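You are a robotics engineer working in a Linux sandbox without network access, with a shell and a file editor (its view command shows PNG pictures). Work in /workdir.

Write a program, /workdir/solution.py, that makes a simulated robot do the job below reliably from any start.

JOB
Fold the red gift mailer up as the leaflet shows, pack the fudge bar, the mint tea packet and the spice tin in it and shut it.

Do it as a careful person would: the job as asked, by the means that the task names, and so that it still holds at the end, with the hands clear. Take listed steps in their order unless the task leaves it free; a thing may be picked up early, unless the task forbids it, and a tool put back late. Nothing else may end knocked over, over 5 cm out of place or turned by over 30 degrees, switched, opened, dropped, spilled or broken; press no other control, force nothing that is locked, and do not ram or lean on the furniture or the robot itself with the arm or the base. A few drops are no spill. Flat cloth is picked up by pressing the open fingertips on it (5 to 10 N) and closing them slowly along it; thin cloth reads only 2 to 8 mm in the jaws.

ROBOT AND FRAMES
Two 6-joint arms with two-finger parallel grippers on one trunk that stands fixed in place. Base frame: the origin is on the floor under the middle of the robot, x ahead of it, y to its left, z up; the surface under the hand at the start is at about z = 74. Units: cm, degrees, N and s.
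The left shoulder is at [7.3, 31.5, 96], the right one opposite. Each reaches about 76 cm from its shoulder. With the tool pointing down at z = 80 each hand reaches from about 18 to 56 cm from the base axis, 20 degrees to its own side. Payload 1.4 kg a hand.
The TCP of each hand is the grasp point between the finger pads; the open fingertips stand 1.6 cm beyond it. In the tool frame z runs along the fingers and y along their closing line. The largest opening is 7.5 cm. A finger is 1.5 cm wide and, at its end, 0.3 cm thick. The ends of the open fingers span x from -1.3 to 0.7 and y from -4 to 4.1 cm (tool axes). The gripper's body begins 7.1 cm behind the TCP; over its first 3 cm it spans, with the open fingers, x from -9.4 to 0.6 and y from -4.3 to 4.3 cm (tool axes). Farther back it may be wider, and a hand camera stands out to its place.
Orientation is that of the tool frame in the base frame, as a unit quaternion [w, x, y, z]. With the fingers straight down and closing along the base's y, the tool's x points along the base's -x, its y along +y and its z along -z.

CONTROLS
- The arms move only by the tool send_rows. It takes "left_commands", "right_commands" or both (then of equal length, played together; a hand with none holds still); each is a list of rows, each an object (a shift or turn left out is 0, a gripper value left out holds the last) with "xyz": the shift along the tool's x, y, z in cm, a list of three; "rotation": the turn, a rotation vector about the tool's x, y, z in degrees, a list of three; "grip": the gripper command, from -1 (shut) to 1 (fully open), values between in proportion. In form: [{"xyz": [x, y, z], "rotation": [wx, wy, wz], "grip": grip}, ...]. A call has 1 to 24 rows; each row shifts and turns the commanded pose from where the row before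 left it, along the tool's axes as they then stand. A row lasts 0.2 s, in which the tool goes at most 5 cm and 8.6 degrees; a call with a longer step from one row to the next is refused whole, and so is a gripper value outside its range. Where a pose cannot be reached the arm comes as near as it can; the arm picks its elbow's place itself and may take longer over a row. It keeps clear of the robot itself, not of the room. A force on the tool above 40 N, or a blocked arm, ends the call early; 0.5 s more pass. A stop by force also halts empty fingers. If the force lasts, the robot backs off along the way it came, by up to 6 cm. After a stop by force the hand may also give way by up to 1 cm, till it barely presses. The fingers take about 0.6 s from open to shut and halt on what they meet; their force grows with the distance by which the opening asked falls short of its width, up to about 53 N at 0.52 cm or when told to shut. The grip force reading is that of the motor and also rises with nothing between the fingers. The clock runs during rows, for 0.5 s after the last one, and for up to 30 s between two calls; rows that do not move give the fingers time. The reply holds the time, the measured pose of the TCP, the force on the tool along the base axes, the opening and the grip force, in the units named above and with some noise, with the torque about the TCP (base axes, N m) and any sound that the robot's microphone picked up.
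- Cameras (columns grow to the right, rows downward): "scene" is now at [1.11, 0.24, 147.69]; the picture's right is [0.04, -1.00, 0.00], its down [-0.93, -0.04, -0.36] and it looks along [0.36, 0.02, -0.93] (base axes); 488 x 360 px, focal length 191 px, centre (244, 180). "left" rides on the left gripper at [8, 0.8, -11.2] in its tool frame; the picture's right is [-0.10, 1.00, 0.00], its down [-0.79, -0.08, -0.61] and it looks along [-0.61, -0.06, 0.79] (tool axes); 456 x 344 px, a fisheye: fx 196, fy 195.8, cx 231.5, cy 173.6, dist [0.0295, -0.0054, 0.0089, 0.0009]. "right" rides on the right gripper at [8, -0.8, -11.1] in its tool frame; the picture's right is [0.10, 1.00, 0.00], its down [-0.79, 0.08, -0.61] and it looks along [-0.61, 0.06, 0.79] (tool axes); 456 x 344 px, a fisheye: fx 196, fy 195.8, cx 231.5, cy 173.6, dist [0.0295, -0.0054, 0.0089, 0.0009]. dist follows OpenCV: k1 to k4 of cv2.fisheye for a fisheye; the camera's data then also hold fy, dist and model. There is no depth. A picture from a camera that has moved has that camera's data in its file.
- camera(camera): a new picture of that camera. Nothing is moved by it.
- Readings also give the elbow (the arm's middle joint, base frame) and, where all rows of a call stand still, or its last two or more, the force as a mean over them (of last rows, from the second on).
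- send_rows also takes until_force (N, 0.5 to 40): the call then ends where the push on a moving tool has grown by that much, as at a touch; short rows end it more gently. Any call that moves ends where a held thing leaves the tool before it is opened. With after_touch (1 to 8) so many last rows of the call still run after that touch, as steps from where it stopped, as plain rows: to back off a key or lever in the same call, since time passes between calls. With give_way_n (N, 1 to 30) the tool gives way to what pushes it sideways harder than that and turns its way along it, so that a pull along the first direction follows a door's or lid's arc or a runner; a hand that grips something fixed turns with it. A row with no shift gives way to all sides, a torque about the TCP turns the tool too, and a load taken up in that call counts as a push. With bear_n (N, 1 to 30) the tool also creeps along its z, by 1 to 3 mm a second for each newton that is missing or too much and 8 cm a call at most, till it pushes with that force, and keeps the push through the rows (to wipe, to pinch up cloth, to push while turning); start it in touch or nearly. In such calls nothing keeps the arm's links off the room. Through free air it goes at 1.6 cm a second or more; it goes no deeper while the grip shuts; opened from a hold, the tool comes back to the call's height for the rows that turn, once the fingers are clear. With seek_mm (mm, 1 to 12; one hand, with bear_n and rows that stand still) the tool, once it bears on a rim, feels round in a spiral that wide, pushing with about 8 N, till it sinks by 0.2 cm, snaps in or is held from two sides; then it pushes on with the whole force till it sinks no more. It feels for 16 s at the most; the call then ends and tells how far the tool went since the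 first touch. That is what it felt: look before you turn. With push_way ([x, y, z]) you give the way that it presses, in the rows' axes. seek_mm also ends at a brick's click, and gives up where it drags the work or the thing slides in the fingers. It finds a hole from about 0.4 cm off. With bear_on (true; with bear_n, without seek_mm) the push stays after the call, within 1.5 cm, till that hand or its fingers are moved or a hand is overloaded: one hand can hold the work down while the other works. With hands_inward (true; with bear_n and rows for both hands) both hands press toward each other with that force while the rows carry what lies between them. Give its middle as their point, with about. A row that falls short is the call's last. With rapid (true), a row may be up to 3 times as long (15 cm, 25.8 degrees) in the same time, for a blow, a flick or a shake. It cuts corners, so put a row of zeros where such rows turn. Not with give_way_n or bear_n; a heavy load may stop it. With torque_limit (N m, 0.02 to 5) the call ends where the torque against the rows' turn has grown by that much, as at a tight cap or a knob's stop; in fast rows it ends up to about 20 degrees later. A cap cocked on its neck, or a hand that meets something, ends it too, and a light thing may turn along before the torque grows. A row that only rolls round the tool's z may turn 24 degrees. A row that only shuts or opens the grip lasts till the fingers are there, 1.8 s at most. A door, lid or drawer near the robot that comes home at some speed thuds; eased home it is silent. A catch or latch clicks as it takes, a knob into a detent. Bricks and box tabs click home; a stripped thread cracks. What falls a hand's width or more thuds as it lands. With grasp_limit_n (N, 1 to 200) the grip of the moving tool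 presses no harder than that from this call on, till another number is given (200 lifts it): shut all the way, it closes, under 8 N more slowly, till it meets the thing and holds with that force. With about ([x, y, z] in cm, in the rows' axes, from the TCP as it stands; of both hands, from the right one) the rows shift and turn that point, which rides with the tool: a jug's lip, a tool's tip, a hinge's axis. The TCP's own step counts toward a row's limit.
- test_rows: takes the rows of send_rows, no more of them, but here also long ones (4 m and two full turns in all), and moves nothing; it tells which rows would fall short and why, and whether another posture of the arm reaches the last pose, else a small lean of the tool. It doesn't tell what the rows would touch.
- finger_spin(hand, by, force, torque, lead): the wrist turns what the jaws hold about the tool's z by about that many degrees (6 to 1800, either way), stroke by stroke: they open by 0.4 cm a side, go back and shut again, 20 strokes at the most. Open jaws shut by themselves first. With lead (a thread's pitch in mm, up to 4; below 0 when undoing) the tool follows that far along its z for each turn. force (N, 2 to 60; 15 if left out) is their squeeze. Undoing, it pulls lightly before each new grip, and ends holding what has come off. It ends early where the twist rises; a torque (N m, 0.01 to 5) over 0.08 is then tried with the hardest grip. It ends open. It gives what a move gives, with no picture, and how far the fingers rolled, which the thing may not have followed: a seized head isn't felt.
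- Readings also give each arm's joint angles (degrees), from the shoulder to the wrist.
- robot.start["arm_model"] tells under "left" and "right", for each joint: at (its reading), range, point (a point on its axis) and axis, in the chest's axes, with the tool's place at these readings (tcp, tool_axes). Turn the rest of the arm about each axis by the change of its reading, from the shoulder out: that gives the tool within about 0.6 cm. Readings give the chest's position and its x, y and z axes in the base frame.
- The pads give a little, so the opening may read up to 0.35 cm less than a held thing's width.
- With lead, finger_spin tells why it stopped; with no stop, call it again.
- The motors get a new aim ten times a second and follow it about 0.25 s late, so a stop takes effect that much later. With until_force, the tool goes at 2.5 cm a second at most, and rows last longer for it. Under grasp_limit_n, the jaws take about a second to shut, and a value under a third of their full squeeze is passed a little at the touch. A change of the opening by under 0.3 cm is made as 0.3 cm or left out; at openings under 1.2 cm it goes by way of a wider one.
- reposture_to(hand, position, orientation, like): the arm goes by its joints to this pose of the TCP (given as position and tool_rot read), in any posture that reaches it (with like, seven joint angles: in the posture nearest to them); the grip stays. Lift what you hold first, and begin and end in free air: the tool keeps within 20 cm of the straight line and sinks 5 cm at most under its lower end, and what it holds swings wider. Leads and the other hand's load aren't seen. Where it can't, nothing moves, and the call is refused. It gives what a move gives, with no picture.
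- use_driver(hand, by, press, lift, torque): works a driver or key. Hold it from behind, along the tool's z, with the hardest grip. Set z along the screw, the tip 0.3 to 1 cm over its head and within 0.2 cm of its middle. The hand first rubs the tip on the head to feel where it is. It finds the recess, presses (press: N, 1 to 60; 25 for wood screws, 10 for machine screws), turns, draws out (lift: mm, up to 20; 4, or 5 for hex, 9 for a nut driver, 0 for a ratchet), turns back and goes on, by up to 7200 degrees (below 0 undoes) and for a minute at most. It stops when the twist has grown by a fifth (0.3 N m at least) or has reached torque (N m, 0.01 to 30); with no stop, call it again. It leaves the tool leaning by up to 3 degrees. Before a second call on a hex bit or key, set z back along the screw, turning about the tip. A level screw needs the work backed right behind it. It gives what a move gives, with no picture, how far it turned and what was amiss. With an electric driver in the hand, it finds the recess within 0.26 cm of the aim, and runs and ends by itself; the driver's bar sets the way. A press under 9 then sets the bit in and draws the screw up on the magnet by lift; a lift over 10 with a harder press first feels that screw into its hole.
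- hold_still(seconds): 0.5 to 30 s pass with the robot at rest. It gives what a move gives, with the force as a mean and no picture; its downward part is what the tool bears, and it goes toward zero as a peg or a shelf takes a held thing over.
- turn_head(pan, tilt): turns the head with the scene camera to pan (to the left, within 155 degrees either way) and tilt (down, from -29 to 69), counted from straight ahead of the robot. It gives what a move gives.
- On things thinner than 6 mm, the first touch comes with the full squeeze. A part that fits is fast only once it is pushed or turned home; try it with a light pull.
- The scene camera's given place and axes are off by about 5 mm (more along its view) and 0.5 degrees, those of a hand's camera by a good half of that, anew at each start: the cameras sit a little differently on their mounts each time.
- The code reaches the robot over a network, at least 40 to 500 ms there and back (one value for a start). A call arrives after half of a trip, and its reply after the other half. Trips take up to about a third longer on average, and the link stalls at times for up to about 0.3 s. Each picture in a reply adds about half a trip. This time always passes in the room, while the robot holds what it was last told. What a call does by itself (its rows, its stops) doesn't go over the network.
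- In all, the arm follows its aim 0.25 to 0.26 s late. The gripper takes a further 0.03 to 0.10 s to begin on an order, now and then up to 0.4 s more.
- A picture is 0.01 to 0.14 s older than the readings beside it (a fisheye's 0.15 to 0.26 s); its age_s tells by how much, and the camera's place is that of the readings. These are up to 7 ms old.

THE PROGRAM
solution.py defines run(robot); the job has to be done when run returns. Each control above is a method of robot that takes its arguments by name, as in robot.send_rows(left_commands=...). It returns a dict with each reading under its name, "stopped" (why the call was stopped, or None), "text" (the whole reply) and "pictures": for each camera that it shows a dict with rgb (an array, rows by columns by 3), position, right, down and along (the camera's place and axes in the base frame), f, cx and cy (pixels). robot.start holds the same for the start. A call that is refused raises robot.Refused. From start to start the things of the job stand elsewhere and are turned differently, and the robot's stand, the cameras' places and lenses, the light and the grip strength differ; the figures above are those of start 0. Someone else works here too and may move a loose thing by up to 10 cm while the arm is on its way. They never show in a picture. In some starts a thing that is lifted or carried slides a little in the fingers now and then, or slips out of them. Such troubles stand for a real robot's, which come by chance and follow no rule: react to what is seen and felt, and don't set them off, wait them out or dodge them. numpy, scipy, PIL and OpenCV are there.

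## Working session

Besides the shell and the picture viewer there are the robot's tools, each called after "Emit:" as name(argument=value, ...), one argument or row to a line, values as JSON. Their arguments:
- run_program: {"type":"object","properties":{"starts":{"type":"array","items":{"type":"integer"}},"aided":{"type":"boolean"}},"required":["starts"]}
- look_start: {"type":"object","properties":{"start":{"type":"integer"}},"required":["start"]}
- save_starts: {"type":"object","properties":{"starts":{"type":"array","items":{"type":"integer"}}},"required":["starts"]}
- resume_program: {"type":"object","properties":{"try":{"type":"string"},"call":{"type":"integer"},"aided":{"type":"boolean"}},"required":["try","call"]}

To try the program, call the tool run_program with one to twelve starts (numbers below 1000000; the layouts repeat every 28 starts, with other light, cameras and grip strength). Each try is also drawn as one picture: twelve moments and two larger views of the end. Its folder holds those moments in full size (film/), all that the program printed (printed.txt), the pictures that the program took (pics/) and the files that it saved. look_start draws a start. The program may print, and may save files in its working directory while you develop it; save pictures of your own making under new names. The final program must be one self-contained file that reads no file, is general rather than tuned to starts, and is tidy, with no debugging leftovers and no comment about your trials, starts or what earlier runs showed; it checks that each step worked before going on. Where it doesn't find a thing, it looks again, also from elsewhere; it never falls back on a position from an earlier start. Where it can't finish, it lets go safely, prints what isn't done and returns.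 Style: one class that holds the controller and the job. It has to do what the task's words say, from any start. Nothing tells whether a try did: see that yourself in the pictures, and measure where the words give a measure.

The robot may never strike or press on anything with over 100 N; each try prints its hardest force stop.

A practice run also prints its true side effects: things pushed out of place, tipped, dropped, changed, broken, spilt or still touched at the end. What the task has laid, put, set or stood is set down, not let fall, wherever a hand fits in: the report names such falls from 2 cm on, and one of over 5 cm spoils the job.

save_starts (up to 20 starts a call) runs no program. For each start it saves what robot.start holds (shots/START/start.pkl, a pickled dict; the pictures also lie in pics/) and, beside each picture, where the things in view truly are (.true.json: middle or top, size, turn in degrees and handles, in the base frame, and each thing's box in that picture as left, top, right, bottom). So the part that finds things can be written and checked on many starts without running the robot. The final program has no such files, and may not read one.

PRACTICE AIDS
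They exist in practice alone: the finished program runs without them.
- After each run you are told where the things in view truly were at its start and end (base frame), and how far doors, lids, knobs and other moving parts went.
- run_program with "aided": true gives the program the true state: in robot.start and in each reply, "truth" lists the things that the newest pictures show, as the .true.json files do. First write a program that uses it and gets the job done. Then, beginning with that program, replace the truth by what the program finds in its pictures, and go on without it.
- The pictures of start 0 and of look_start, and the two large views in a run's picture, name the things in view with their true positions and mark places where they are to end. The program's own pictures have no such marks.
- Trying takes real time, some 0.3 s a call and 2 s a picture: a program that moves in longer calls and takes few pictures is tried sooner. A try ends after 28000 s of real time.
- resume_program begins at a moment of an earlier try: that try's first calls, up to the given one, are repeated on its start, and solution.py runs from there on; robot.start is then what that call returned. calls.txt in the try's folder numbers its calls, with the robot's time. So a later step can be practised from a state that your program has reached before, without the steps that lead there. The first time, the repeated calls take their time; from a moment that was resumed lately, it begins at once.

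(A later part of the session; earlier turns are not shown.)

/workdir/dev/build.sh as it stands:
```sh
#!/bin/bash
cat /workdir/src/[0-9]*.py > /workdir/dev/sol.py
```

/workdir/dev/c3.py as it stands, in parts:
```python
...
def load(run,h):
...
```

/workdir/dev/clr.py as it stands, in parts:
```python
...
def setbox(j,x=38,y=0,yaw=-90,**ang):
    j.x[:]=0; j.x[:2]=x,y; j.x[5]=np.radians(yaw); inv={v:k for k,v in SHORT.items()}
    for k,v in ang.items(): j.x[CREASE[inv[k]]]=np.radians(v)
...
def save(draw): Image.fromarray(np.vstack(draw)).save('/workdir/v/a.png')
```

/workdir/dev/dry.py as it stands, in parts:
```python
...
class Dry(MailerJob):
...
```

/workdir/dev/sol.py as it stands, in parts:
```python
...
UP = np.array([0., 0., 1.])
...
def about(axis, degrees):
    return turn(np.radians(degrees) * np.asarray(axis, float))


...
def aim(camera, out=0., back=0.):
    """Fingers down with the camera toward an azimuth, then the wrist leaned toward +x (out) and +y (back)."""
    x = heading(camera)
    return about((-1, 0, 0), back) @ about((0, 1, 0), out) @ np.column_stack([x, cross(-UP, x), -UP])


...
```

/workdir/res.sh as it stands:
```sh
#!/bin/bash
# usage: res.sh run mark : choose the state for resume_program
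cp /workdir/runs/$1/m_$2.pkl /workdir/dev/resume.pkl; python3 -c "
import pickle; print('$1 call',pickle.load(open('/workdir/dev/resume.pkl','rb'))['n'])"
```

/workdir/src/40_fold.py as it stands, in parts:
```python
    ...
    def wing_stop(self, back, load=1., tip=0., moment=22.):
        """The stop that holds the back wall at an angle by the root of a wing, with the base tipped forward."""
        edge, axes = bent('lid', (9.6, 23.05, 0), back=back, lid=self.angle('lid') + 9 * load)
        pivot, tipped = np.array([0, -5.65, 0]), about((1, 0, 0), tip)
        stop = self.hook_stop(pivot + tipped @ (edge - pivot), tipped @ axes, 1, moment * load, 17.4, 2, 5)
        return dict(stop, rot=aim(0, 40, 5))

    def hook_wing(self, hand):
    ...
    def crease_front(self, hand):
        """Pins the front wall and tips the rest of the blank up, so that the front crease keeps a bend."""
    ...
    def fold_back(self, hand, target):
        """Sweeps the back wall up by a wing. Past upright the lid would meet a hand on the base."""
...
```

```bash
cd /workdir; cat src/20_see.py
```

```text
    # ---------------------------------------------------------------- the mailer's model

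    def build_model(self):
        """Samples the panels' edges, and draws a map that tells the panel at each place of the flat blank."""
        self.panel_map = np.full((1000, 1100), -1, np.int16)
        points, normals, panels = [], [], []
        self.moved_by = np.zeros((len(NAMES), len(NAMES)), bool)
        for i, (name, (parent, _, _, outline)) in enumerate(PANELS.items()):
            outline = np.array(outline, float)
            cv2.fillPoly(self.panel_map, [np.round((outline + [27.5, 16]) * 320 - 8).astype(np.int32)], i, shift=4)
            if parent:
                self.moved_by[i] = self.moved_by[NAMES.index(parent)]
                self.moved_by[i, i] = True
            for a, b in zip(outline, np.roll(outline, -1, 0)):
                count = int(np.linalg.norm(b - a) / .7)
                along = unit(b - a)
                for t in (np.arange(count) + 1) / (count + 1):
                    points.append([*(a + (b - a) * t), CARD / 2])
                    normals.append([along[1], -along[0], 0])
                    panels.append(i)
        self.edge_points, self.edge_normals, self.edge_panels = np.array(points), np.array(normals), np.array(panels)

    def frame(self, x=None):
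        """Origin and axes of the mailer."""
        x = self.x if x is None else x
        return x[:3] + TABLE * UP, turn([x[3], x[4], 0]) @ turn(x[5] * UP)

    def angle(self, name):
        return np.degrees(self.x[CREASE[name]])

    def unfold(self, x):
        """For each panel the map from the flat blank to the base frame, and the twist of its crease."""
        shift, rot = self.frame(x)
        rots, shifts, twists = [rot], [shift], [np.zeros(6)]
        for name in NAMES[1:]:
            parent, pivot, axis, _ = PANELS[name]
            i, pivot, axis = NAMES.index(parent), np.array([*pivot, CARD / 2]), np.array([*axis, 0.])
            at, way = rots[i] @ pivot + shifts[i], rots[i] @ axis
            rots.append(rots[i] @ turn(axis * x[CREASE[name]]))
            shifts.append(at - rots[-1] @ pivot)
            twists.append(np.r_[way, cross(at, way)])
        return np.array(rots), np.array(shifts), np.array(twists)

    def cast(self, rots, shifts, origin, rays):
        """The nearest panel (-1 for none) that each ray meets, and its distance."""
        starts = np.einsum('kij,ki->kj', rots, origin - shifts)[:, None]
        ways = rays @ rots
        depth = (CARD / 2 - starts[..., 2]) / np.where(np.abs(ways[..., 2]) < 1e-6, 1e-6, ways[..., 2])
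        cells = np.clip((starts[..., :2] + depth[..., None] * ways[..., :2] + [27.5, 16]) * 20, 0, [1099, 999]).astype(int)
        hit = (self.panel_map[cells[..., 1], cells[..., 0]] == np.arange(len(NAMES))[:, None]) & (depth > 0)
        depth = np.where(hit, depth, np.inf)
        return np.where(hit.any(0), depth.argmin(0), -1), depth.min(0)

    # ---------------------------------------------------------------- cameras

    def shoot(self, camera):
        """Takes a picture and keeps with it what the fitting needs."""
        view = dict(self.robot.camera(camera=camera)['pictures'][camera], name=camera)
        view['at'] = np.array(view['position'], float)
        view['axes'] = Rotation.from_matrix(np.column_stack([view['right'], view['down'], view['along']])).as_matrix()
        view['error'] = np.zeros(7)
        view['arms'] = {hand: (self.joints(hand), self.reading[hand + '_gripper_width']) for hand in HANDS}
        if camera in HANDS:
            view['q'] = self.read_joints(camera)
            view['bend'] = self.bend(camera, view['q'])
            p, rot = self.chain(camera, view['q'])[:2]
            view['at'], view['axes'] = (view['at'] - p) @ rot, rot.T @ view['axes']
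        return self.develop(view)

    def develop(self, view):
        rgb = cv2.GaussianBlur(view['rgb'].astype(np.float32), (0, 0), .7)
        view['light'] = np.log(rgb.sum(2) + 20)
        view['red'] = rgb[..., 0] - 1.25 * rgb[..., 1]
        view['redness'] = (rgb[..., 0] - rgb[..., 1]) / (rgb[..., 0] + rgb[..., 1] + 10)
        view['clear'] = self.clear_of_robot(view)
        return view

    def place_camera(self, view, x=None):
        """A view's camera pose, the pose of what carries it, and the twists of its mount and of the view's own error."""
        x = self.x if x is None else x
        name = view['name']
        if name in HANDS:
            p, rot, points, axes = self.chain(name, view['q'] + view['bend'] + x[OFFSET[name]] + view['error'][:6])
        else:
            p, rot = np.zeros(3), np.eye(3)
        mount = x[MOUNT[name]] + (0 if name in HANDS else view['error'][:6])
        at, look = p + rot @ (view['at'] + mount[:3]), rot @ turn(mount[3:]) @ view['axes']
        mount_twists = np.block([[np.zeros((3, 3)), rot.T], [rot.T, cross(at, rot.T)]])
        return at, look, (p, rot), mount_twists, np.hstack([axes, cross(points, axes)]) if name in HANDS else mount_twists

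    def project(self, view, local, x=None):
        """Pixels of points given in a camera's own axes."""
        scale = 1 + (self.x if x is None else x)[LENS[view['name']]]
        if view.get('model') == 'fisheye':
            radius = np.hypot(local[..., 0], local[..., 1]) + 1e-9
            theta = np.minimum(np.arctan2(radius, local[..., 2]), 1.5)
            scale = scale * theta * np.polyval([*view['dist'][::-1], 1], theta ** 2) / radius
        else:
            scale = scale / np.maximum(local[..., 2], 1)
        return local[..., :2] * scale[..., None] * [view['f'], view.get('fy', view['f'])] + [view['cx'], view['cy']]

    def pixels(self, view, points):
        at, look = self.place_camera(view)[:2]
        return self.project(view, (points - at) @ look)

    def clear_of_robot(self, view):
        """Mask of the pixels that neither the arms nor the fisheye's rim hide."""
        height, width = view['rgb'].shape[:2]
        mask = np.zeros((height, width), np.uint8)
        mask[4:-4, 4:-4] = 1
        if view['name'] in HANDS:
            mask &= cv2.circle(np.zeros_like(mask), (width // 2, height // 2), width // 2 - 10, 1, -1)
        at, look = self.place_camera(view)[:2]
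        for hand, (q, opening) in view['arms'].items():
            p, rot, points, _ = self.chain(hand, q)
            own = hand == view['name']
            if own:
                p, rot = self.place_camera(view)[2]
            for hull in self.hand_hulls(opening)[:4 if own else 5]:
                local = (p + hull @ rot.T - at) @ look
                local = np.concatenate([local + (local[:, None] - local) * t for t in (0, .25, .5)]).reshape(-1, 3)
                local = local[unit(local)[:, 2] > .15]
                if len(local) > 2:
                    corners = cv2.convexHull(np.round(self.project(view, local)).astype(np.int32))
                    cv2.fillConvexPoly(mask, corners, 0)
                    cv2.polylines(mask, [corners], True, 0, 7)
            for a, b in [] if own else zip(points[1:5], points[2:6]):
                for local in (np.linspace(a, b, 10) - at) @ look:
                    if unit(local)[2] > .2:
                        radius = view['f'] * 4.8 / max(np.linalg.norm(local), 6)
                        cv2.circle(mask, tuple(int(v) for v in self.project(view, local)), int(radius), 0, -1)
        return mask

    # ---------------------------------------------------------------- fitting the model to pictures

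    def visible_edges(self, view, x, rots, shifts):
        """The model's edge points that a view should show: place, panel, pixel, outward normal and kind."""
        at, look = self.place_camera(view, x)[:2]
        rot, panels = rots[self.edge_panels], self.edge_panels
        middle = np.einsum('nij,nj->ni', rot, self.edge_points) + shifts[panels]
        outward, face = np.einsum('nij,nj->ni', rot, self.edge_normals), rot[:, :, 2]
        distance = np.linalg.norm(middle - at, axis=1)
        ray = (middle - at) / distance[:, None]
        slant = (ray * face).sum(1)
        points = middle - face * np.sign(slant)[:, None] * CARD / 2
        across = unit(cross(ray, cross(face, outward)))
        across *= np.sign((across * outward).sum(1))[:, None]
        pixel = self.project(view, (points - at) @ look, x)
        along = unit(self.project(view, (points + .05 * cross(face, outward) - at) @ look, x) - pixel)
        normal = along[:, ::-1] * [1, -1]
        normal *= np.sign(((self.project(view, (points + .05 * across - at) @ look, x) - pixel) * normal).sum(1))[:, None]
        margin = across * (2.5 / view['f'])
        inside, _ = self.cast(rots, shifts, at, ray - margin)
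        outside, behind = self.cast(rots, shifts, at, ray + margin)
        beyond, _ = self.cast(rots, shifts, at, ray + 2 * margin)
        contrast = np.abs((face * rots[outside, :, 2]).sum(1)) < .8
        silhouette = (outside < 0) & (beyond < 0)
        overlap = (outside >= 0) & (outside != panels) & ((behind > distance + 2) | contrast & (behind > distance - 1))
        keep = (inside == panels) & (np.abs(slant) > .12) & (silhouette | overlap) & (((points - at) @ look)[:, 2] > 1)
        for reach in (-3, 3):
            keep &= sample(view['clear'], pixel + reach * normal) > 0
        return points[keep], panels[keep], pixel[keep], normal[keep], silhouette[keep]

    def edge_strength(self, view, pixel, normal, silhouette, steps):
        """How much each place along the normals looks like the edge: red to not red, or a step of light."""
        places = pixel[:, None] + steps[:, None] * normal[:, None]
        red, light = sample(view['red'], places), sample(view['light'], places)
        inner = sample(view['red'], places - 2.5 * normal[:, None])
        is_red = sample(view['redness'], places - 2.5 * normal[:, None]) > .3
        stays_red = sample(view['redness'], places + 2.5 * normal[:, None]) > .3
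        fall = -gaussian_filter1d(red, 1.2, order=1, mode='nearest') * 6 / np.maximum(inner, 15)
        step = np.abs(gaussian_filter1d(light, 1.2, order=1, mode='nearest')) * 30
        strength = np.where(silhouette[:, None], fall * ~stays_red, np.minimum(step, .6 + .1 * step) * stays_red)
        return strength * is_red * (sample(view['clear'], places) > 0)

    def best_step(self, strength, steps, reach):
        """Offset of the likeliest edge along each normal, and its strength."""
        peaks = (strength[:, 1:-1] >= strength[:, :-2]) & (strength[:, 1:-1] >= strength[:, 2:])
        best = (peaks * strength[:, 1:-1] * np.exp(-.5 * (steps[1:-1] / reach) ** 2)).argmax(1) + 1
        before, peak, after = (strength[np.arange(len(best)), best + k] for k in (-1, 0, 1))
        between = np.clip(.5 * (after - before) / np.maximum(2 * peak - before - after, 1e-6), -.5, .5)
        return steps[best] + .5 * between, peak

    def finger_edges(self, view, x, steps, reach):
        """Matches the open fingers' outlines, which tell how the camera sits on the hand."""
        at, look, (p, rot) = self.place_camera(view, x)[:3]
        points, normals = [], []
        for side in (1, -1):
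            for i, (a, b) in enumerate(np.array(FINGER_EDGES) * [1, side, 1]):
                line = p + np.linspace(a, b, 2 + int(np.linalg.norm(b - a) / .5)) @ rot.T
                pixel = self.project(view, (line - at) @ look, x)
                normal = unit(np.gradient(pixel, axis=0))[:, ::-1] * [1, -1]
                points.append(line)
                normals.append(normal * np.sign(normal[:, :1]) * side * (1 if i < 2 else -1))
        points, normal = np.vstack(points), np.vstack(normals)
        places = self.project(view, (points - at) @ look, x)[:, None] + steps[:, None] * normal[:, None]
        rise = gaussian_filter1d(sample(view['rgb'][..., 0].astype(np.float32), places), 1.6, order=1, mode='nearest') / 15
        found, strength = self.best_step(rise, steps, reach)
        return points, normal, found, np.clip(2 * strength - .6, 0, 1)

    def wrenches(self, view, x, points, normal):
        """How far each edge moves along its normal in the picture, for a twist of its point and for the lens."""
        at, look = self.place_camera(view, x)[:2]
        local = (points - at) @ look
        pixel = self.project(view, local, x)
        pull = np.stack([((self.project(view, local + .01 * row, x) - pixel) * normal).sum(1) for row in look], 1) * 100
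        return np.hstack([cross(points, pull), pull]), ((pixel - [view['cx'], view['cy']]) * normal).sum(1)

    def fit(self, views, reaches=(6, 4, 3, 2, 1.5, 1.5), start=None, fingers=False):
        """Fits the estimate to the edges in some views. Gives the state, its covariance and the edges' agreement."""
        x = (self.x if start is None else start).copy()
        size = SIZE + 7 * len(views)
        prior = np.zeros((size, size))
        prior[:SIZE, :SIZE] = np.linalg.inv(self.cov)
        for i, view in enumerate(views):
            spread = np.radians([.12, .12, .15, .25, .25, .3]) if view['name'] in HANDS else [.03] * 3 + [.0005] * 3
            own = np.arange(7) + SIZE + 7 * i
            prior[own, own] = np.r_[spread, .3] ** -2.
            view['error'] = np.zeros(7)
        for reach in reaches:
            steps = np.arange(-2 * reach - 1, 2 * reach + 1.1, .5)
            rots, shifts, twists = self.unfold(x)
            pose_twists = np.block([[np.zeros((3, 3)), np.eye(3)], [np.eye(3), cross(shifts[0], np.eye(3))]])
            normal_matrix = prior.copy()
            gradient = -prior @ np.concatenate([x - self.x] + [view['error'] for view in views])
            seen, matched = np.zeros(len(NAMES)), np.zeros(len(NAMES))
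            for i, view in enumerate(views):
                name, own = view['name'], SIZE + 7 * i
                mount_twists, own_twists = self.place_camera(view, x)[3:]
                points, panels, pixel, normal, silhouette = self.visible_edges(view, x, rots, shifts)
                found, strength = self.best_step(self.edge_strength(view, pixel, normal, silhouette, steps), steps, reach)
                miss = found - view['error'][6] * silhouette
                trust = np.clip(3 * strength - .6, 0, 1) * np.where(silhouette, 1, .3)
                wrench, zoom = self.wrenches(view, x, points, normal)
                jac = np.zeros((len(points), size))
                jac[:, POSE] = wrench @ pose_twists.T
                jac[:, 6:22] = (wrench @ twists.T * self.moved_by[panels])[:, 1:]
                jac[:, MOUNT[name]] = -wrench @ mount_twists.T
                jac[:, own:own + 6] = -wrench @ own_twists.T
                jac[:, own + 6], jac[:, LENS[name]] = silhouette, zoom
                if name in HANDS:
                    jac[:, OFFSET[name]] = jac[:, own:own + 6]
                np.add.at(seen, panels, np.where(silhouette, 1, .3))
                np.add.at(matched, panels, trust * (np.abs(miss) < 1.5))
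                if fingers and name in HANDS:
                    points, normal, finger_miss, finger_trust = self.finger_edges(view, x, steps, reach)
                    wrench, zoom = self.wrenches(view, x, points, normal)
                    more = np.zeros((len(points), size))
                    more[:, MOUNT[name]], more[:, LENS[name]] = -wrench @ mount_twists.T, zoom
                    jac, miss, trust = np.vstack([jac, more]), np.r_[miss, finger_miss], np.r_[trust, finger_trust]
                weight = trust / (1 + (miss / (.6 * reach)) ** 2) ** 2 / max(1, .6 * reach) ** 2
                normal_matrix += (jac.T * weight) @ jac
                gradient += jac.T @ (weight * miss)
            step = np.linalg.solve(normal_matrix, gradient)
            x += step[:SIZE]
            for i, view in enumerate(views):
                view['error'] = view['error'] + step[SIZE + 7 * i:SIZE + 7 * i + 7]
        return dict(x=x, cov=np.linalg.inv(normal_matrix)[:SIZE, :SIZE], seen=seen, matched=matched,
                    share=matched.sum() / (seen.sum() + 1), errors=[view['error'] for view in views])

    def accept(self, views, result):
        self.x, self.cov = result['x'], result['cov']
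        for view, error in zip(views, result['errors']):
            view['error'] = error
            if view['name'] in HANDS:
                self.drift[view['name']] = error[:6]

    def doubt(self, shift=0., creases=None):
        """Widens the estimate: the mailer's place by some cm, and creases by some degrees."""
        self.cov[POSE, POSE] += np.diag(np.square([shift, shift, 0, 0, 0, shift / 12]))
        for name, spread in (creases or {}).items():
            self.cov[CREASE[name], CREASE[name]] += np.radians(spread) ** 2

    def table_grid(self, cell, height=CARD):
        xs, ys = np.meshgrid(np.arange(5, 95, cell), np.arange(-70, 70, cell))
        return np.stack([xs, ys, np.full_like(xs, TABLE + height)], -1)

    def search(self, view, turns):
        """Slides and turns the mailer's silhouette over the scene picture; gives the state that covers the red best."""
        cell, x = .7, self.x.copy()
        grid = self.table_grid(cell)
        pixel = self.pixels(view, grid)
        red = (np.where(sample(view['redness'], pixel) > .3, 1, -1) * sample(view['clear'], pixel)).astype(np.float32)
        red = cv2.copyMakeBorder(red, 48, 48, 48, 48, cv2.BORDER_CONSTANT, value=0)
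        at = self.place_camera(view)[0]
        patch = np.stack([*np.meshgrid(np.arange(-48, 49) * cell, np.arange(-48, 49) * cell), np.zeros((97, 97))], -1)
        rays = unit(patch + [x[0], x[1], TABLE + CARD] - at).reshape(-1, 3)
        best = -np.inf, x
        for change in turns:
            trial = x.copy()
            trial[5] += np.radians(change)
            shape = (self.cast(*self.unfold(trial)[:2], at, rays)[0] >= 0).reshape(97, 97).astype(np.float32)
            scores = cv2.matchTemplate(red, shape, cv2.TM_CCORR)
            row, column = np.unravel_index(scores.argmax(), scores.shape)
            if scores[row, column] > best[0]:
                trial[:2] = grid[row, column, :2]
                best = scores[row, column], trial
        return best[1]
```

```bash
cd /workdir; cat dev/dbg.py dev/exp.py dev/clr.py dev/dry.py dev/mont.py; ls v runs | head -80
```

```text
import sys,os,pickle,glob,time,copy,traceback,importlib
import sol
from sol import *
from PIL import Image
np.set_printoptions(precision=2,suppress=True,linewidth=200)
TN={'front wall':'front','back wall':'back','lid':'lid','tuck flap':'flap'}
for h in HANDS: TN.update({f'{h} front ear':f'{h} front ear',f'{h} back ear':f'{h} back ear',f'{h} lid wing':f'{h} wing',f'{h} outer wall':f'{h} outer',f'{h} wall top':f'{h} top',f'{h} inner wall':f'{h} inner'})
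SHORT={n:''.join(w[0] for w in n.split()) if ' ' in n else n for n in NAMES}
STATIC=('robot','panel_map','edge_points','edge_normals','edge_panels','moved_by')
def overlay(j,view,x=None,scale=2):
    x=j.x if x is None else x
    im=cv2.resize(view['rgb'],None,fx=scale,fy=scale,interpolation=cv2.INTER_CUBIC)
    pts,pan,px,n,sil=j.visible_edges(view,x,*j.unfold(x)[:2])
    for p,s in zip(px,sil): cv2.circle(im,tuple(int(v) for v in (p+.5)*scale),1,(0,255,0) if s else (0,255,255),-1)
    cs,_=cv2.findContours(cv2.resize(view['clear'],None,fx=scale,fy=scale),cv2.RETR_LIST,cv2.CHAIN_APPROX_SIMPLE); cv2.drawContours(im,cs,-1,(60,60,255),1)
    return im
class Spy:
    def __init__(s,robot): s.r=robot; s.start=robot.start; s.Refused=robot.Refused; s.n=0; s.job=None; s.truth={}; s.marks=[]; s.see(robot.start)
    def see(s,r):
        for t in r.get('truth') or []:
            n=t['name'].replace('red gift mailer','').strip() or 'box'; s.truth[TN.get(n,n)]=dict(t,n=s.n)
    def __getattr__(s,k):
        f=getattr(s.r,k)
        def g(**kw):
            r=f(**kw); s.n+=1; s.see(r); s.last=r
            for key in r:
                if not key.startswith(('left_','right_','chest','head','text','truth','time','stopped','pictures','taken')) and 'allow a turn' not in key and 'stops so far' not in key: print('NOTE',s.n,key,str(r[key])[:200])
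            if r.get('stopped'): print('STOP',s.n,r['stopped'])
            return r
        return g
class Dev(MailerJob):
    def __init__(s,robot):
        spy=Spy(robot)
        if robot.start.get('time',1)>0.01 or 'arm_model' not in robot.start:
            src=pickle.load(open('/workdir/dev/resume.pkl','rb')); s.pinned={}; s.__dict__.update(src['state']); spy.n=src['n']; spy.truth=src['truth']; spy.see(robot.start); s.robot=spy; s.build_model()
            if 'left_position' in robot.start: assert np.abs(np.array(robot.start['right_position'])-s.reading['right_position']).max()<.2,'wrong resume state'
        else: MailerJob.__init__(s,spy)
    def mark(s,name):
        st={k:v for k,v in s.__dict__.items() if k not in STATIC}; st['reading']={k:v for k,v in s.reading.items() if k!='pictures'}
        pickle.dump(dict(state=st,n=s.robot.n,truth=s.robot.truth),open(f'm_{name}.pkl','wb')); print(f'== {name} call {s.robot.n} t={s.reading["time"]}')
    def shoot(s,c):
        v=MailerJob.shoot(s,c); n=f'p{s.robot.n:03d}_{c}'; Image.fromarray(v['rgb']).save(n+'.png')
        pickle.dump(dict(view={k:w for k,w in v.items() if k not in('light','red','redness','clear')},x=s.x.copy(),cov=s.cov.copy(),truth=copy.deepcopy(s.robot.truth),n=s.robot.n),open(n+'.pkl','wb')); return v
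    def play(s,routes,**kw):
        MailerJob.play(s,routes,**kw)
        for h,rows in routes.items():
            q=s.read_joints(h); c=s.solve(h,*s.commanded[h],q)[0]
            with open('track.pkl','ab') as f: pickle.dump(dict(h=h,n=s.robot.n,goal=s.goal[h],true=s.joints(h),q=q,cmd=c,way=s.last_way[h],F=s.force[h],qs=np.array([r[0] for r in rows]),z=s.point(h)[2]),f)
    def log(s,tag='',hand=None,offset=TIP): s.show(tag,hand,np.asarray(offset)*[1,SIDE[hand] if hand else 1,1])
    def peek(s,*cams):
        for c in cams: s.shoot(c)
    def sync(s):
        x=s.true_state(); s.x[6:22]=x[6:22]
        if not hasattr(s,'bias'): s.bias=s.x[[0,1,5]]-x[[0,1,5]]; s.bias[2]=(s.bias[2]+np.pi)%(2*np.pi)-np.pi
        s.x[[0,1,5]]=x[[0,1,5]]+s.bias
    def look(s,*a,**k): s.peek('scene'); s.sync(); s.log('look')
    def true_state(s):
        T=s.robot.truth; x=s.x.copy(); t=T['box']; x[:2]=t['centre'][:2]; x[5]=np.radians(t['yaw'])
        for k in CREASE:
            if k in T and 'now' in T[k]: x[CREASE[k]]=np.radians(T[k]['now'])
        return x
    def show(s,tag='',hand=None,offset=TIP):
        T=s.robot.truth; t=T.get('box'); f=lambda v:','.join('%.1f'%a for a in v); o,B=s.frame(); out=f'{s.robot.n} {tag}'
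        if hand:
            p,R=s.chain(hand,s.goal[hand])[:2]; out+=f" d {f((p+R@offset-o)@B)} at {f((s.point(hand,offset)-o)@B)} F {','.join('%.0f'%a for a in np.array(s.reading[hand+'_wrist_force'])@B)}"
        if t: out+=f" | {f(t['centre'])} {t['yaw']:.0f} t{t['tilt']} "+' '.join(f"{SHORT[k]}={T[k]['now']:.0f}{'' if T[k]['n']==s.robot.n else '?'}" for k in CREASE if k in T and abs(T[k].get('now',0))>1.5)
        print(out)
def main(robot,f,cls=Dev):
    so=sys.stdout; sys.stdout=open('out.txt','w',buffering=1); j=None
    try: j=cls(robot); f(j)
    except Exception: print(traceback.format_exc(limit=-4).replace("    ","").replace("^","").replace("~","")[-420:])
    finally:
        if j: j.mark('end')
        sys.stdout=so
def offline(start=0):
    class R: pass
    r=R(); r.start=pickle.load(open(f'/workdir/shots/{start}/start.pkl','rb')); return MailerJob(r)
def loadview(j,f):
    d=pickle.load(open(f,'rb')); j.x=d['x']; j.cov=d['cov']; return j.develop(d['view']),d
from dbg import *
def trial(j,h,tag,*a,**k):
    try: return trial1(j,h,tag,*a,**k)
    except Trouble as e: print(tag,e)
def trial1(j,h,tag,e,n,rot,off,N,names,grip=1,top=1.6,lead=1.2,step=.3,press=1):
    e=np.array([*e,0.]); n=np.array([*n,0.]); off=np.array(off); T=j.robot.truth
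    j.travel(h,dict(at=e+lead*n+[0,0,4],rot=rot),offset=off,grip=grip)
    j.work(h,dict(at=e+lead*n+[0,0,1]),dict(at=e+lead*n+[0,0,-.4],pace=.5),offset=off); z0=j.local(h,off)[2]
    j.work(h,dict(at=e+[0,0,z0-.15]),dict(push=-N*n+[0,0,-2]),dict(push=-N*n+[0,0,-press],rows=3),dict(push=-N*n+[0,0,-1.5]),offset=off,pace=.4); p=j.local(h,off); out=f'{tag} z0 {z0:.2f} edge {(p-e)@n:.2f} z {p[2]:.2f}:'
    for z in np.arange(step,top+.01,step):
        j.work(h,dict(at=p+[0,0,z],push=-N*n),offset=off); q=j.local(h,off)
        out+=f' [{(q-p)@n:.1f} {q[2]-p[2]:.1f} '+'/'.join('%.0f'%T[k]['now'] for k in names)+']'
        if (q-p)@n<-1.2: break
    j.work(h,dict(at=q+[0,0,.3]),dict(at=e+2*n+[0,0,q[2]+.5]),dict(at=e+2*n+[0,0,4]),offset=off)
    print(out,'rest','/'.join('%.0f'%T[k]['now'] for k in names),T['box']['centre'],T['box']['yaw']); return sum(T[k]['now'] for k in names)
# offline clearance checks and drawings
from dbg import *
from scipy.spatial import ConvexHull
def gjk(A,B):
    # distance between convex point sets (Frank-Wolfe with exact small solves)
    from scipy.optimize import nnls
    D=(A[:,None]-B[None]).reshape(-1,3); M=np.vstack([D.T,1e3*np.ones(len(D))]); w,_=nnls(M,np.array([0,0,0,1e3])); return np.linalg.norm(D.T@w/w.sum())
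def hand_parts(j,h,q,width):
    p,R,pts,ax=j.chain(h,q); P={n:p+H@R.T for n,H in zip(['f+','f-','rail','motor','cam'],j.hand_hulls(width))}
    ball=np.array([v for v in np.vstack([np.eye(3),-np.eye(3),unit(np.array([(a,b,c) for a in(-1,1) for b in(-1,1) for c in(-1,1)]))])])
    P['wrist']=np.vstack([pts[3]+5*ball,pts[4]+5*ball]); P['fore']=np.vstack([pts[2]+5*ball,pts[3]+5*ball]); return P
def panels(j,x=None):
    rots,shifts,_=j.unfold(j.x if x is None else x)
    return {n:np.array([(a,b,z) for a,b in PANELS[n][3] for z in(0,CARD)])@rots[i].T+shifts[i] for i,n in enumerate(NAMES)}
def near(P,Q,lim=1.5):
    o=[]
    for a,A in P.items():
        for b,B in Q.items():
            if np.any(A.min(0)-B.max(0)>lim) or np.any(B.min(0)-A.max(0)>lim): continue
            d=gjk(A,B)
            if d<lim: o.append((d,a,SHORT.get(b,b)))
    return ' '.join(f'{a}/{b}:{d:.1f}' for d,a,b in sorted(o)[:7])
def setbox(j,x=38,y=0,yaw=-90,**ang):
    j.x[:]=0; j.x[:2]=x,y; j.x[5]=np.radians(yaw); inv={v:k for k,v in SHORT.items()}
    for k,v in ang.items(): j.x[CREASE[inv[k]]]=np.radians(v)
def pose(j,h,at,rot,offset=TIP):
    s=j.placed(h,dict(at=at,rot=rot)); return j.posture(h,s['at'],s['rot'],np.asarray(offset)*[1,SIDE[h],1])
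TAB={'table':np.array([(x,y,z) for x in(15,90) for y in(-70,70) for z in(70,74)],float),'plat':np.array([(x,y,z) for x in(-10,15) for y in(-40,40) for z in(86,91)],float)}
def check(j,tag,hands,lim=1.2,draw=None):
    # hands: {hand:(at,rot,offset,width[,push])}
    parts={}; cmd={}; out=tag
    for h,(at,rot,off,w,*push) in hands.items():
        q=pose(j,h,at,rot,off)
        if q is None: out+=f' | {h} UNREACH'; continue
        parts[h]=cmd[h]=hand_parts(j,h,q,w); out+=f' | {h[0]} q{np.degrees(q[2:]).round().astype(int).tolist()} '+near(parts[h],{**panels(j),**TAB},lim)
        if push:
            p,R,pts,ax=j.chain(h,q); F=j.placed(h,dict(push=push[0]))['push']; t=cross(ax,p+R@(np.array(off)*[1,SIDE[h],1])-pts)@F; qc=q+t*(1/STIFFNESS+GIVE); cmd[h]=hand_parts(j,h,qc,w)
            L=j.arms[h]['limits']
            if np.any(qc<L[:,0]) or np.any(qc>L[:,1]): out+=f' LIMIT{np.degrees(qc).round().astype(int).tolist()}'
            n=near(cmd[h],{'plat':TAB['plat']},2); out+=' cmd:'+n if n else ''
    if len(parts)==2: out+=' | LR '+near(parts['left'],parts['right'],2.5)[:40]+' | cmd '+near(cmd['left'],cmd['right'],2.5)[:40]
    print(out)
    if draw is not None: draw.append(picture(j,parts,tag))
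def picture(j,parts,tag='',sc=7):
    o,B=j.frame(); ims=[]
    for ax,(u,v,cy) in enumerate((((1,0,0),(0,0,1),.85),((0,1,0),(0,0,1),.85),((1,0,0),(0,1,0),.55))):
        im=np.full((300,380,3),255,np.uint8); M=B@np.array([u,v],float).T
        f=lambda P:np.round(((P-o)@M)*[sc,-sc]+[190,300*cy]).astype(np.int32)
        for n,P in panels(j).items(): cv2.polylines(im,[cv2.convexHull(f(P))],True,(220,0,0),1,cv2.LINE_AA)
        for h,ps in parts.items():
            for n,P in ps.items(): cv2.polylines(im,[cv2.convexHull(f(P))],True,(0,130,0) if h=='left' else (0,0,220),1,cv2.LINE_AA)
        cv2.putText(im,tag if ax==0 else '',(3,12),0,.45,(0,0,0)); ims.append(im)
    return np.hstack(ims)
def save(draw): Image.fromarray(np.vstack(draw)).save('/workdir/v/a.png')
# dry run: ideal arms, reports clearances for each play() call
from clr import *
class Dry(MailerJob):
    def __init__(s,start=12):
        class R: pass
        r=R(); r.start=pickle.load(open(f'/workdir/shots/{start}/start.pkl','rb')); s.ready=False; MailerJob.__init__(s,r); s.ready=True
        s.width={h:7.5 for h in HANDS}; s.cq=dict(s.goal); s.tag=''; s.D=[]; s.quiet=True; s.state=None; s.ignore=()
        s.park(*HANDS); s.quiet=False
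    def joints(s,h): return s.goal[h] if s.ready else MailerJob.joints(s,h)
    def read_joints(s,h): return s.goal[h] if s.ready else MailerJob.read_joints(s,h)
    def look(s,*a,**k): pass
    def wait(s,t): pass
    def log(s,tag='',*a):
        if not s.quiet: print('  --',tag)
    def send(s,poses,**k):
        for h,r in poses.items():
            if r[-1][2] is not None: s.width[h]=3.75*(r[-1][2]+1)
    def snap(s,tag=''): s.D.append(picture(s,{h:hand_parts(s,h,s.goal[h],s.width[h]) for h in HANDS},tag))
    def play(s,routes,**k):
        n=max(len(r) for r in routes.values()); worst={}
        def note(kind,P,Q,lim,i):
            for a,A in P.items():
                for b,B in Q.items():
                    if np.any(A.min(0)-B.max(0)>lim) or np.any(B.min(0)-A.max(0)>lim): continue
                    d=gjk(A,B); key=f'{kind}{a}/{SHORT.get(b,b)}'
                    if d<lim:
                        w=worst.setdefault(key,[d,i,i]); w[0]=min(w[0],d); w[2]=i
        for i in range(n):
            for h,rows in routes.items():
                q,g,F,off=rows[min(i,len(rows)-1)]; p,R=s.command(h,q,F,off); s.cq[h],miss=s.solve(h,p,R,q)
                if g is not None: s.width[h]=3.75*(g+1)
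                L=s.arms[h]['limits']; m=np.degrees(np.minimum(s.cq[h]-L[:,0],L[:,1]-s.cq[h]))
                if m.min()<3: w=worst.setdefault(f'{h[0]}:limit J{m.argmin()+1}',[m.min(),i,i]); w[2]=i
                dev=np.linalg.norm(p-s.chain(h,q)[0])
                if dev>13.2: w=worst.setdefault(f'{h[0]}:deviation',[dev,i,i]); w[2]=i
            if s.quiet or (i%2 and i<n-1): continue
            if s.state: s.state(i/(max(n-1,1)))
            A={h:hand_parts(s,h,s.goal[h],s.width[h]) for h in HANDS}; C={h:hand_parts(s,h,s.cq[h],s.width[h]) for h in HANDS}
            note('LR ',A['left'],A['right'],1.5,i); note('CMD ',C['left'],C['right'],2,i); P=panels(s)
            for h in routes:
                if h in s.pinned and len(routes)>1: continue
                note(h[0]+':',{k:v for k,v in A[h].items() if k[0]!='f' or k=='fore'},{**P,**TAB},1,i); note(h[0]+':cmd ',C[h],{'plat':TAB['plat']},2,i)
                note(h[0]+':',{k:v for k,v in A[h].items() if k in('f+','f-')},{k:v for k,v in P.items() if SHORT[k] not in s.ignore and (v[:,2].max()>TABLE+.5)},.5,i)
        if not s.quiet: print(f"{'+'.join(h[0] for h in routes)} {n}:",'; '.join(f'{k} {d:.1f}@{a}-{b}' for k,(d,a,b) in sorted(worst.items(),key=lambda t:t[1][0])[:7]))
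import sys
from PIL import Image, ImageDraw
def mont(files,out,cols=3,scale=1.0):
    ims=[Image.open(f).convert('RGB') for f in files]
    w=int(max(i.width for i in ims)*scale); h=int(max(i.height for i in ims)*scale)
    W=Image.new('RGB',(w*cols,h*((len(ims)+cols-1)//cols)))
    for k,(f,i) in enumerate(zip(files,ims)):
        i=i.resize((int(i.width*scale),int(i.height*scale)),Image.LANCZOS); ImageDraw.Draw(i).text((3,3),f.split('/')[-1],fill=(255,255,0)); W.paste(i,((k%cols)*w,(k//cols)*h))
    W.save(out)
if __name__=='__main__': mont(sys.argv[3:],'/workdir/v/a.png',int(sys.argv[1]),float(sys.argv[2]))
runs:
003_start0
004_start0
005_start9
006_start12
007_start12
008_start12
009_start12
010_start12
011_start12
012_start12
013_start12
014_start12
014_start20
015_start18
016_start18
017_start18
017_start23
017_start7
018_start18
019_start18
020_start18
021_start12
022_start12
023_start12
024_start12
025_start12
026_start12
027_start12
028_start12
029_start12
030_start12
031_start12
032_start12
033_start12
034_start12

v:
a.png
b.png
c.png
mosaic.png
```

View /workdir/start0/pics/000_scene.png

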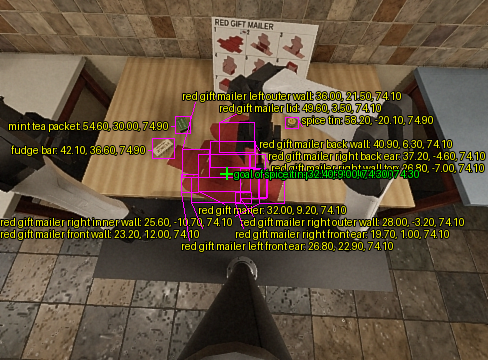

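```bash
cd /workdir; ls pics runs/003_start0 runs/003_start0/pics runs/004_start0 runs/004_start0/pics| head -120; python3 -c "
import json
d=json.load(open('shots/12/pics/000_scene.true.json'))
for t in d: print(t)
" | cut -c1-420
```

```text
pics:

runs/003_start0:
calls.txt
film
film.png
pics
printed.txt
solution.py

runs/003_start0/pics:
000_left.json
000_left.png
000_right.json
000_right.png
000_scene.json
000_scene.png
026_right.json
026_right.png
027_scene.json
027_scene.png

runs/004_start0:
calls.txt
film
film.png
front_open.pkl
front_open.png
front_shut.pkl
front_shut.png
leaf1.pkl
leaf1.png
log.pkl
own_open.pkl
own_open.png
own_shut.pkl
own_shut.png
pics
printed.txt
sc.pkl
sc.png
side_open.pkl
side_open.png
side_shut.pkl
side_shut.png
solution.py

runs/004_start0/pics:
000_left.json
000_left.png
000_right.json
000_right.png
000_scene.json
000_scene.png
005_left.json
005_left.png
008_left.json
008_left.png
009_right.json
009_right.png
012_left.json
012_left.png
016_left.json
016_left.png
017_right.json
017_right.png
018_scene.json
018_scene.png
023_right.json
023_right.png
time_s
things
```

```bash
cd /workdir; python3 -c "
from PIL import Image
im=Image.open('runs/004_start0/leaf1.png'); print(im.size)
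im=im.resize((im.width*3,im.height*3),Image.LANCZOS); im.save('v/a.png')
import json
d=json.load(open('shots/12/pics/000_scene.true.json'))
for t in d['things']: print(str(t)[:330])
"
```

```text
(456, 344)
{'name': 'red gift mailer', 'centre': [42.2, 1.8, 74.1], 'size': [18.6, 11.3, 0.3], 'yaw': -96.0, 'tilt': 0, 'foot_top_z': [74.0, 74.3], 'box': [213, 212, 256, 236]}
{'name': 'fudge bar', 'centre': [56.1, 19.9, 74.9], 'size': [8.5, 4.2, 1.8], 'yaw': 15.0, 'tilt': 0, 'foot_top_z': [74.0, 75.8], 'box': [192, 191, 203, 208]}
{'name': 'red gift mailer inside', 'top': [42.6, 1.8, 74.3], 'size': [14.2, 8.6], 'yaw': -96.0}
{'name': 'mint tea packet', 'centre': [46.1, 33.8, 74.9], 'size': [7.0, 4.8, 1.8], 'yaw': 78.0, 'tilt': 0, 'foot_top_z': [74.0, 75.8], 'box': [154, 213, 174, 226]}
{'name': 'spice tin', 'centre': [44.4, -36.0, 74.9], 'size': [5.4, 5.4, 1.8], 'yaw': -123.0, 'tilt': 0, 'foot_top_z': [74.0, 75.8], 'box': [311, 207, 324, 219]}
{'name': 'red gift mailer right front ear', 'centre': [31.9, -8.7, 74.1], 'handles': [[32.1, -10.7, 74.1]], 'moves': 'turns', 'axis': [-0.99, 0.1, 0.0], 'pivot': [32.0, -6.2, 74.1], 'now': -0.0, 'shut_open': [90.0, 0.0], 'box': [256, 237, 269, 253]}
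{'name': 'red gift mailer right wall top', 'centre': [40.5, -15.1, 74.1], 'moves': 'turns', 'axis': [-0.99, 0.1, 0.0], 'pivot': [40.5, -14.7, 74.1], 'now': 0.0, 'shut_open': [90.0, 0.0], 'box': [272, 214, 275, 237]}
{'name': 'red gift mailer right outer wall', 'centre': [40.9, -11.1, 74.1], 'moves': 'turns', 'axis': [-0.99, 0.1, 0.0], 'pivot': [41.3, -7.5, 74.1], 'now': -0.0, 'shut_open': [90.0, 0.0], 'box': [256, 213, 274, 237]}
{'name': 'red gift mailer right inner wall', 'centre': [40.1, -19.0, 74.1], 'handles': [[39.8, -21.8, 74.1]], 'moves': 'turns', 'axis': [-0.99, 0.1, 0.0], 'pivot': [40.4, -15.4, 74.1], 'now': 0.0, 'shut_open': [90.0, 0.0], 'box': [274, 214, 292, 237]}
{'name': 'red gift mailer front wall', 'centre': [33.0, 2.8, 74.1], 'moves': 'turns', 'axis': [0.1, 0.99, 0.0], 'pivot': [36.6, 2.4, 74.1], 'now': -0.0, 'shut_open': [90.0, 0.0], 'box': [211, 235, 256, 254]}
{'name': 'red gift mailer right back ear', 'centre': [50.1, -10.6, 74.1], 'handles': [[49.6, -12.5, 74.1]], 'moves': 'turns', 'axis': [-0.99, 0.1, 0.0], 'pivot': [50.6, -8.1, 74.1], 'now': 0.0, 'shut_open': [90.0, 0.0], 'box': [256, 200, 262, 213]}
{'name': 'red gift mailer back wall', 'centre': [51.5, 0.8, 74.1], 'moves': 'turns', 'axis': [-0.1, -0.99, 0.0], 'pivot': [47.8, 1.2, 74.1], 'now': -0.0, 'shut_open': [90.0, 0.0], 'box': [217, 199, 256, 213]}
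{'name': 'red gift mailer left front ear', 'centre': [34.3, 14.2, 74.1], 'handles': [[34.9, 16.1, 74.1]], 'moves': 'turns', 'axis': [0.99, -0.1, 0.0], 'pivot': [33.8, 11.7, 74.1], 'now': -0.0, 'shut_open': [90.0, 0.0], 'box': [199, 235, 214, 252]}
{'name': 'red gift mailer right lid wing', 'centre': [59.4, -11.0, 74.1], 'handles': [[60.1, -13.9, 74.1]], 'moves': 'turns', 'axis': [-0.99, 0.1, 0.0], 'pivot': [59.6, -8.3, 74.1], 'now': 0.0, 'shut_open': [90.0, 0.0], 'box': [254, 184, 266, 200]}
{'name': 'red gift mailer left outer wall', 'centre': [43.6, 14.7, 74.1], 'moves': 'turns', 'axis': [0.99, -0.1, 0.0], 'pivot': [43.2, 11.1, 74.1], 'now': -0.0, 'shut_open': [90.0, 0.0], 'box': [196, 211, 216, 235]}
{'name': 'red gift mailer lid', 'centre': [60.6, -0.1, 74.1], 'moves': 'turns', 'axis': [-0.1, -0.99, 0.0], 'pivot': [55.1, 0.5, 74.1], 'now': -0.0, 'shut_open': [90.0, 0.0], 'box': [221, 182, 254, 200]}
```

View /workdir/v/a.png

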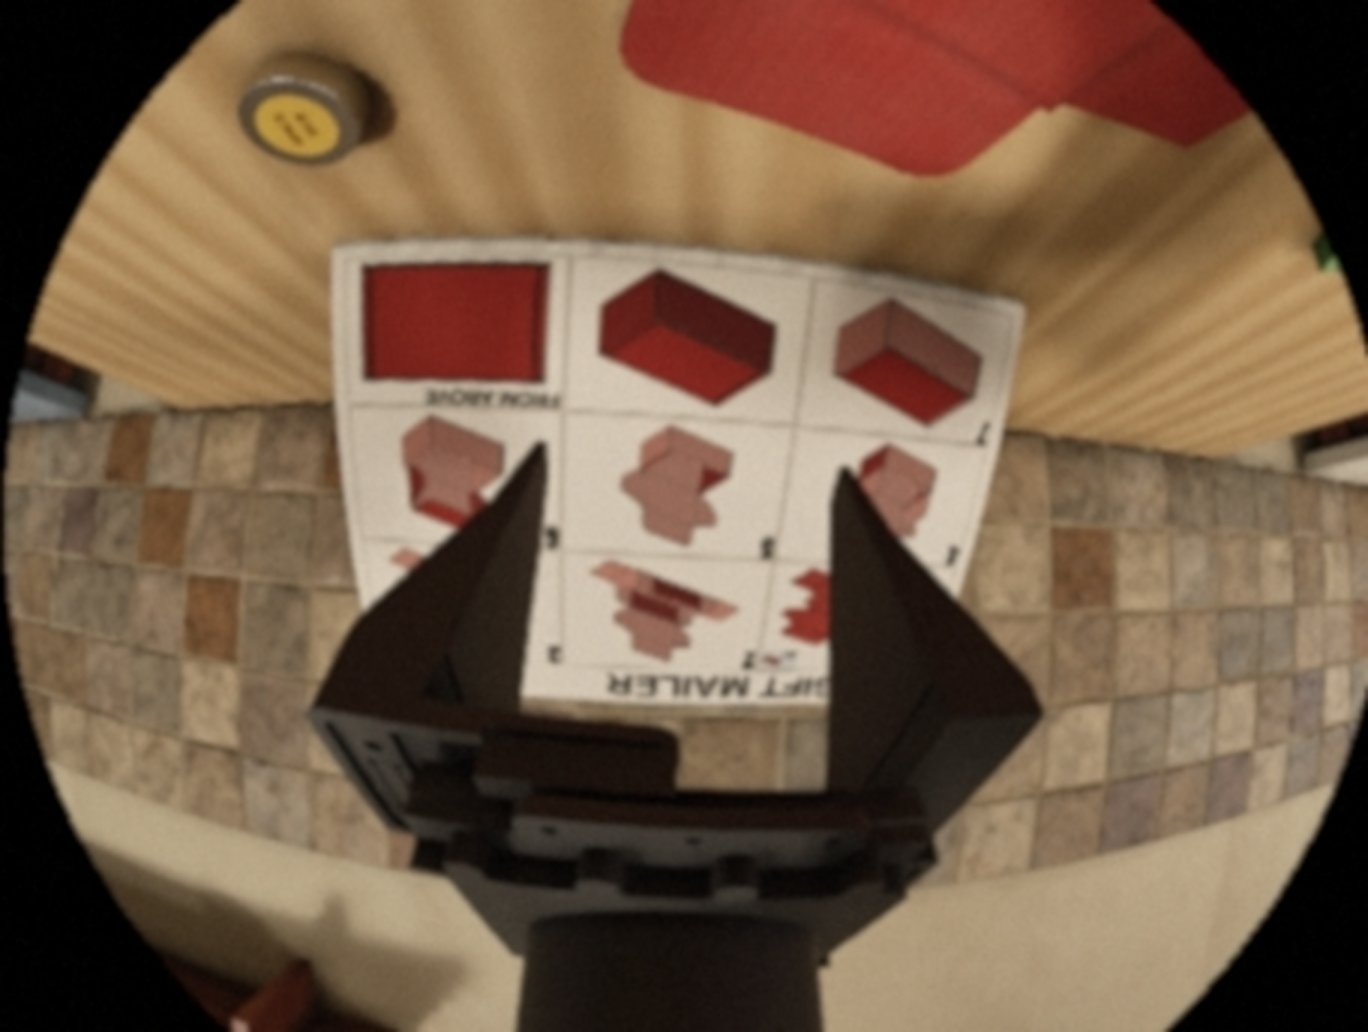

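```bash
cd /workdir; python3 - <<'E'
import re
p='src/40_fold.py'; s=open(p).read()
s=s.replace("        return dict(stop, rot=aim(0, 40, 5))\n","        return dict(stop, rot=about(UP, -np.interp(stop['at'][1], (10, 21), (0, 20))) @ aim(0, 40, 5))\n")
open(p,'w').write(s)
E
bash dev/build.sh; cat > dev/d1.py <<'E'
from dry import *
j=Dry(); setbox(j,38.3,1.6,-90,back=12)
j.crease_front('right')
setbox(j,38.3,1.6,-90,back=12,front=80); j.fold_back('right',100)
E
cd dev; python3 d1.py; cd ..; ./res.sh 021_start12 cal
```

```text
l 14: 
l 10: 
  -- hold 21
r 14: 
r+l 9: r:f+/rw 0.0@4-6; r:f+/lid 0.0@4-8; r:f-/rw 0.1@8-8; r:f-/lid 0.3@8-8
r+l 32: r:f-/rw 0.0@0-2; r:f-/lid 0.3@0-0
  -- tipped
r+l 21: r:f-/rw 0.0@14-14; r:f+/rw 0.0@16-16; r:f+/lid 0.0@16-16; r:f-/lid 0.4@14-14
  -- down
l 8: 
l 3: 
l 10: l:rail/lfe 0.8@4-9; l:rail/front 0.8@4-9
  -- hold 18
r 1: 
r+l 9: r:f+/lid 0.0@4-8; r:f+/rw 0.0@4-6; r:f-/rw 0.1@8-8; r:f-/lid 0.3@8-8
r+l 31: r:f-/rw 0.0@0-2; r:f-/lid 0.3@0-0
  -- over
r+l 16: 
l 8: l:rail/lfe 0.8@0-2; l:rail/front 0.8@0-2
021_start12 call 35
```

Emit:
resume_program(
  try="021_start12",
  call=35,
  aided=true,
)

```text
start 12: the program ran to its end; ended at 95 s after 15 calls; force stops 0; side effects: treats back is still touched; picture: runs/035_start12/film.png
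truly, at the start (base frame, cm): red gift mailer middle [42.2, 1.8, 74.1], turned -96.0 degrees; fudge bar middle [56.1, 19.9, 74.9], turned 15.0 degrees; red gift mailer inside top [42.6, 1.8, 74.3], turned -96.0 degrees; mint tea packet middle [46.1, 33.8, 74.9], turned 78.0 degrees; spice tin middle [44.4, -36.0, 74.9], turned -123.0 degrees; red gift mailer right front ear middle [31.9, -8.7, 74.1], turned to -0.0 degrees (shut 90.0, open 0.0); red gift mailer right wall top middle [40.5, -15.1, 74.1], turned to 0.0 degrees (shut 90.0, open 0.0); red gift mailer right outer wall middle [40.9, -11.1, 74.1], turned to -0.0 degrees (shut 90.0, open 0.0); red gift mailer right inner wall middle [40.1, -19.0, 74.1], turned to 0.0 degrees (shut 90.0, open 0.0); red gift mailer front wall middle [33.0, 2.8, 74.1], turned to -0.0 degrees (shut 90.0, open 0.0); red gift mailer right back ear middle [50.1, -10.6, 74.1], turned to 0.0 degrees (shut 90.0, open 0.0); red gift mailer back wall middle [51.5, 0.8, 74.1], turned to -0.0 degrees (shut 90.0, open 0.0); red gift mailer left front ear middle [34.3, 14.2, 74.1], turned to -0.0 degrees (shut 90.0, open 0.0); red gift mailer right lid wing middle [59.4, -11.0, 74.1], turned to 0.0 degrees (shut 90.0, open 0.0); red gift mailer left outer wall middle [43.6, 14.7, 74.1], turned to -0.0 degrees (shut 90.0, open 0.0); red gift mailer lid middle [60.6, -0.1, 74.1], turned to -0.0 degrees (shut 90.0, open 0.0)
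truly, at the end (base frame, cm): red gift mailer middle [40.3, 1.4, 74.2], turned -90.0 degrees; fudge bar middle [56.2, 19.9, 74.9], turned 15.0 degrees; red gift mailer inside top [40.7, 1.4, 74.3], turned -90.0 degrees; mint tea packet middle [46.1, 33.8, 74.9], turned 78.0 degrees; spice tin middle [44.4, -36.0, 74.9], turned -123.0 degrees; red gift mailer back wall middle [49.7, 1.5, 74.1], turned to -0.0 degrees (shut 90.0, open 0.0); red gift mailer front wall middle [31.1, 1.3, 74.2], turned to -0.0 degrees (shut 90.0, open 0.0); red gift mailer right front ear middle [31.3, -10.2, 74.2], turned to 0.0 degrees (shut 90.0, open 0.0); red gift mailer lid middle [58.8, 1.5, 74.1], turned to 0.0 degrees (shut 90.0, open 0.0); red gift mailer left back ear middle [49.4, 13.0, 74.2], turned to 0.0 degrees (shut 90.0, open 0.0); red gift mailer right back ear middle [49.6, -10.0, 74.2], turned to 0.0 degrees (shut 90.0, open 0.0); red gift mailer right outer wall middle [40.4, -11.6, 74.2], turned to 0.0 degrees (shut 90.0, open 0.0); red gift mailer left outer wall middle [40.2, 14.4, 74.2], turned to 0.0 degrees (shut 90.0, open 0.0); red gift mailer left lid wing middle [58.7, 12.5, 74.2], turned to 0.0 degrees (shut 90.0, open 0.0); red gift mailer right lid wing middle [58.8, -9.4, 74.2], turned to 0.0 degrees (shut 90.0, open 0.0); red gift mailer left front ear middle [31.1, 12.9, 74.2], turned to 0.0 degrees (shut 90.0, open 0.0)
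truly, parts that move: red gift mailer right front ear turns from 90 (shut) to 0 (open) degrees: -0 at the start, -0 to -0 on the way, 0 at the end; red gift mailer right wall top turns from 90 (shut) to 0 (open) degrees: 0 at the start, 0 to 0 on the way, -0 at the end; red gift mailer right outer wall turns from 90 (shut) to 0 (open) degrees: -0 at the start, -0 to -0 on the way, 0 at the end; red gift mailer right inner wall turns from 90 (shut) to 0 (open) degrees: 0 at the start, 0 to 0 on the way, 0 at the end; red gift mailer front wall turns from 90 (shut) to 0 (open) degrees: -0 at the start, -0 to -0 on the way, -0 at the end; red gift mailer right back ear turns from 90 (shut) to 0 (open) degrees: 0 at the start, 0 to 0 on the way, 0 at the end; red gift mailer back wall turns from 90 (shut) to 0 (open) degrees: -0 at the start, -0 to -0 on the way, -0 at the end; red gift mailer left front ear turns from 90 (shut) to 0 (open) degrees: -0 at the start, -0 to -0 on the way, 0 at the end
```

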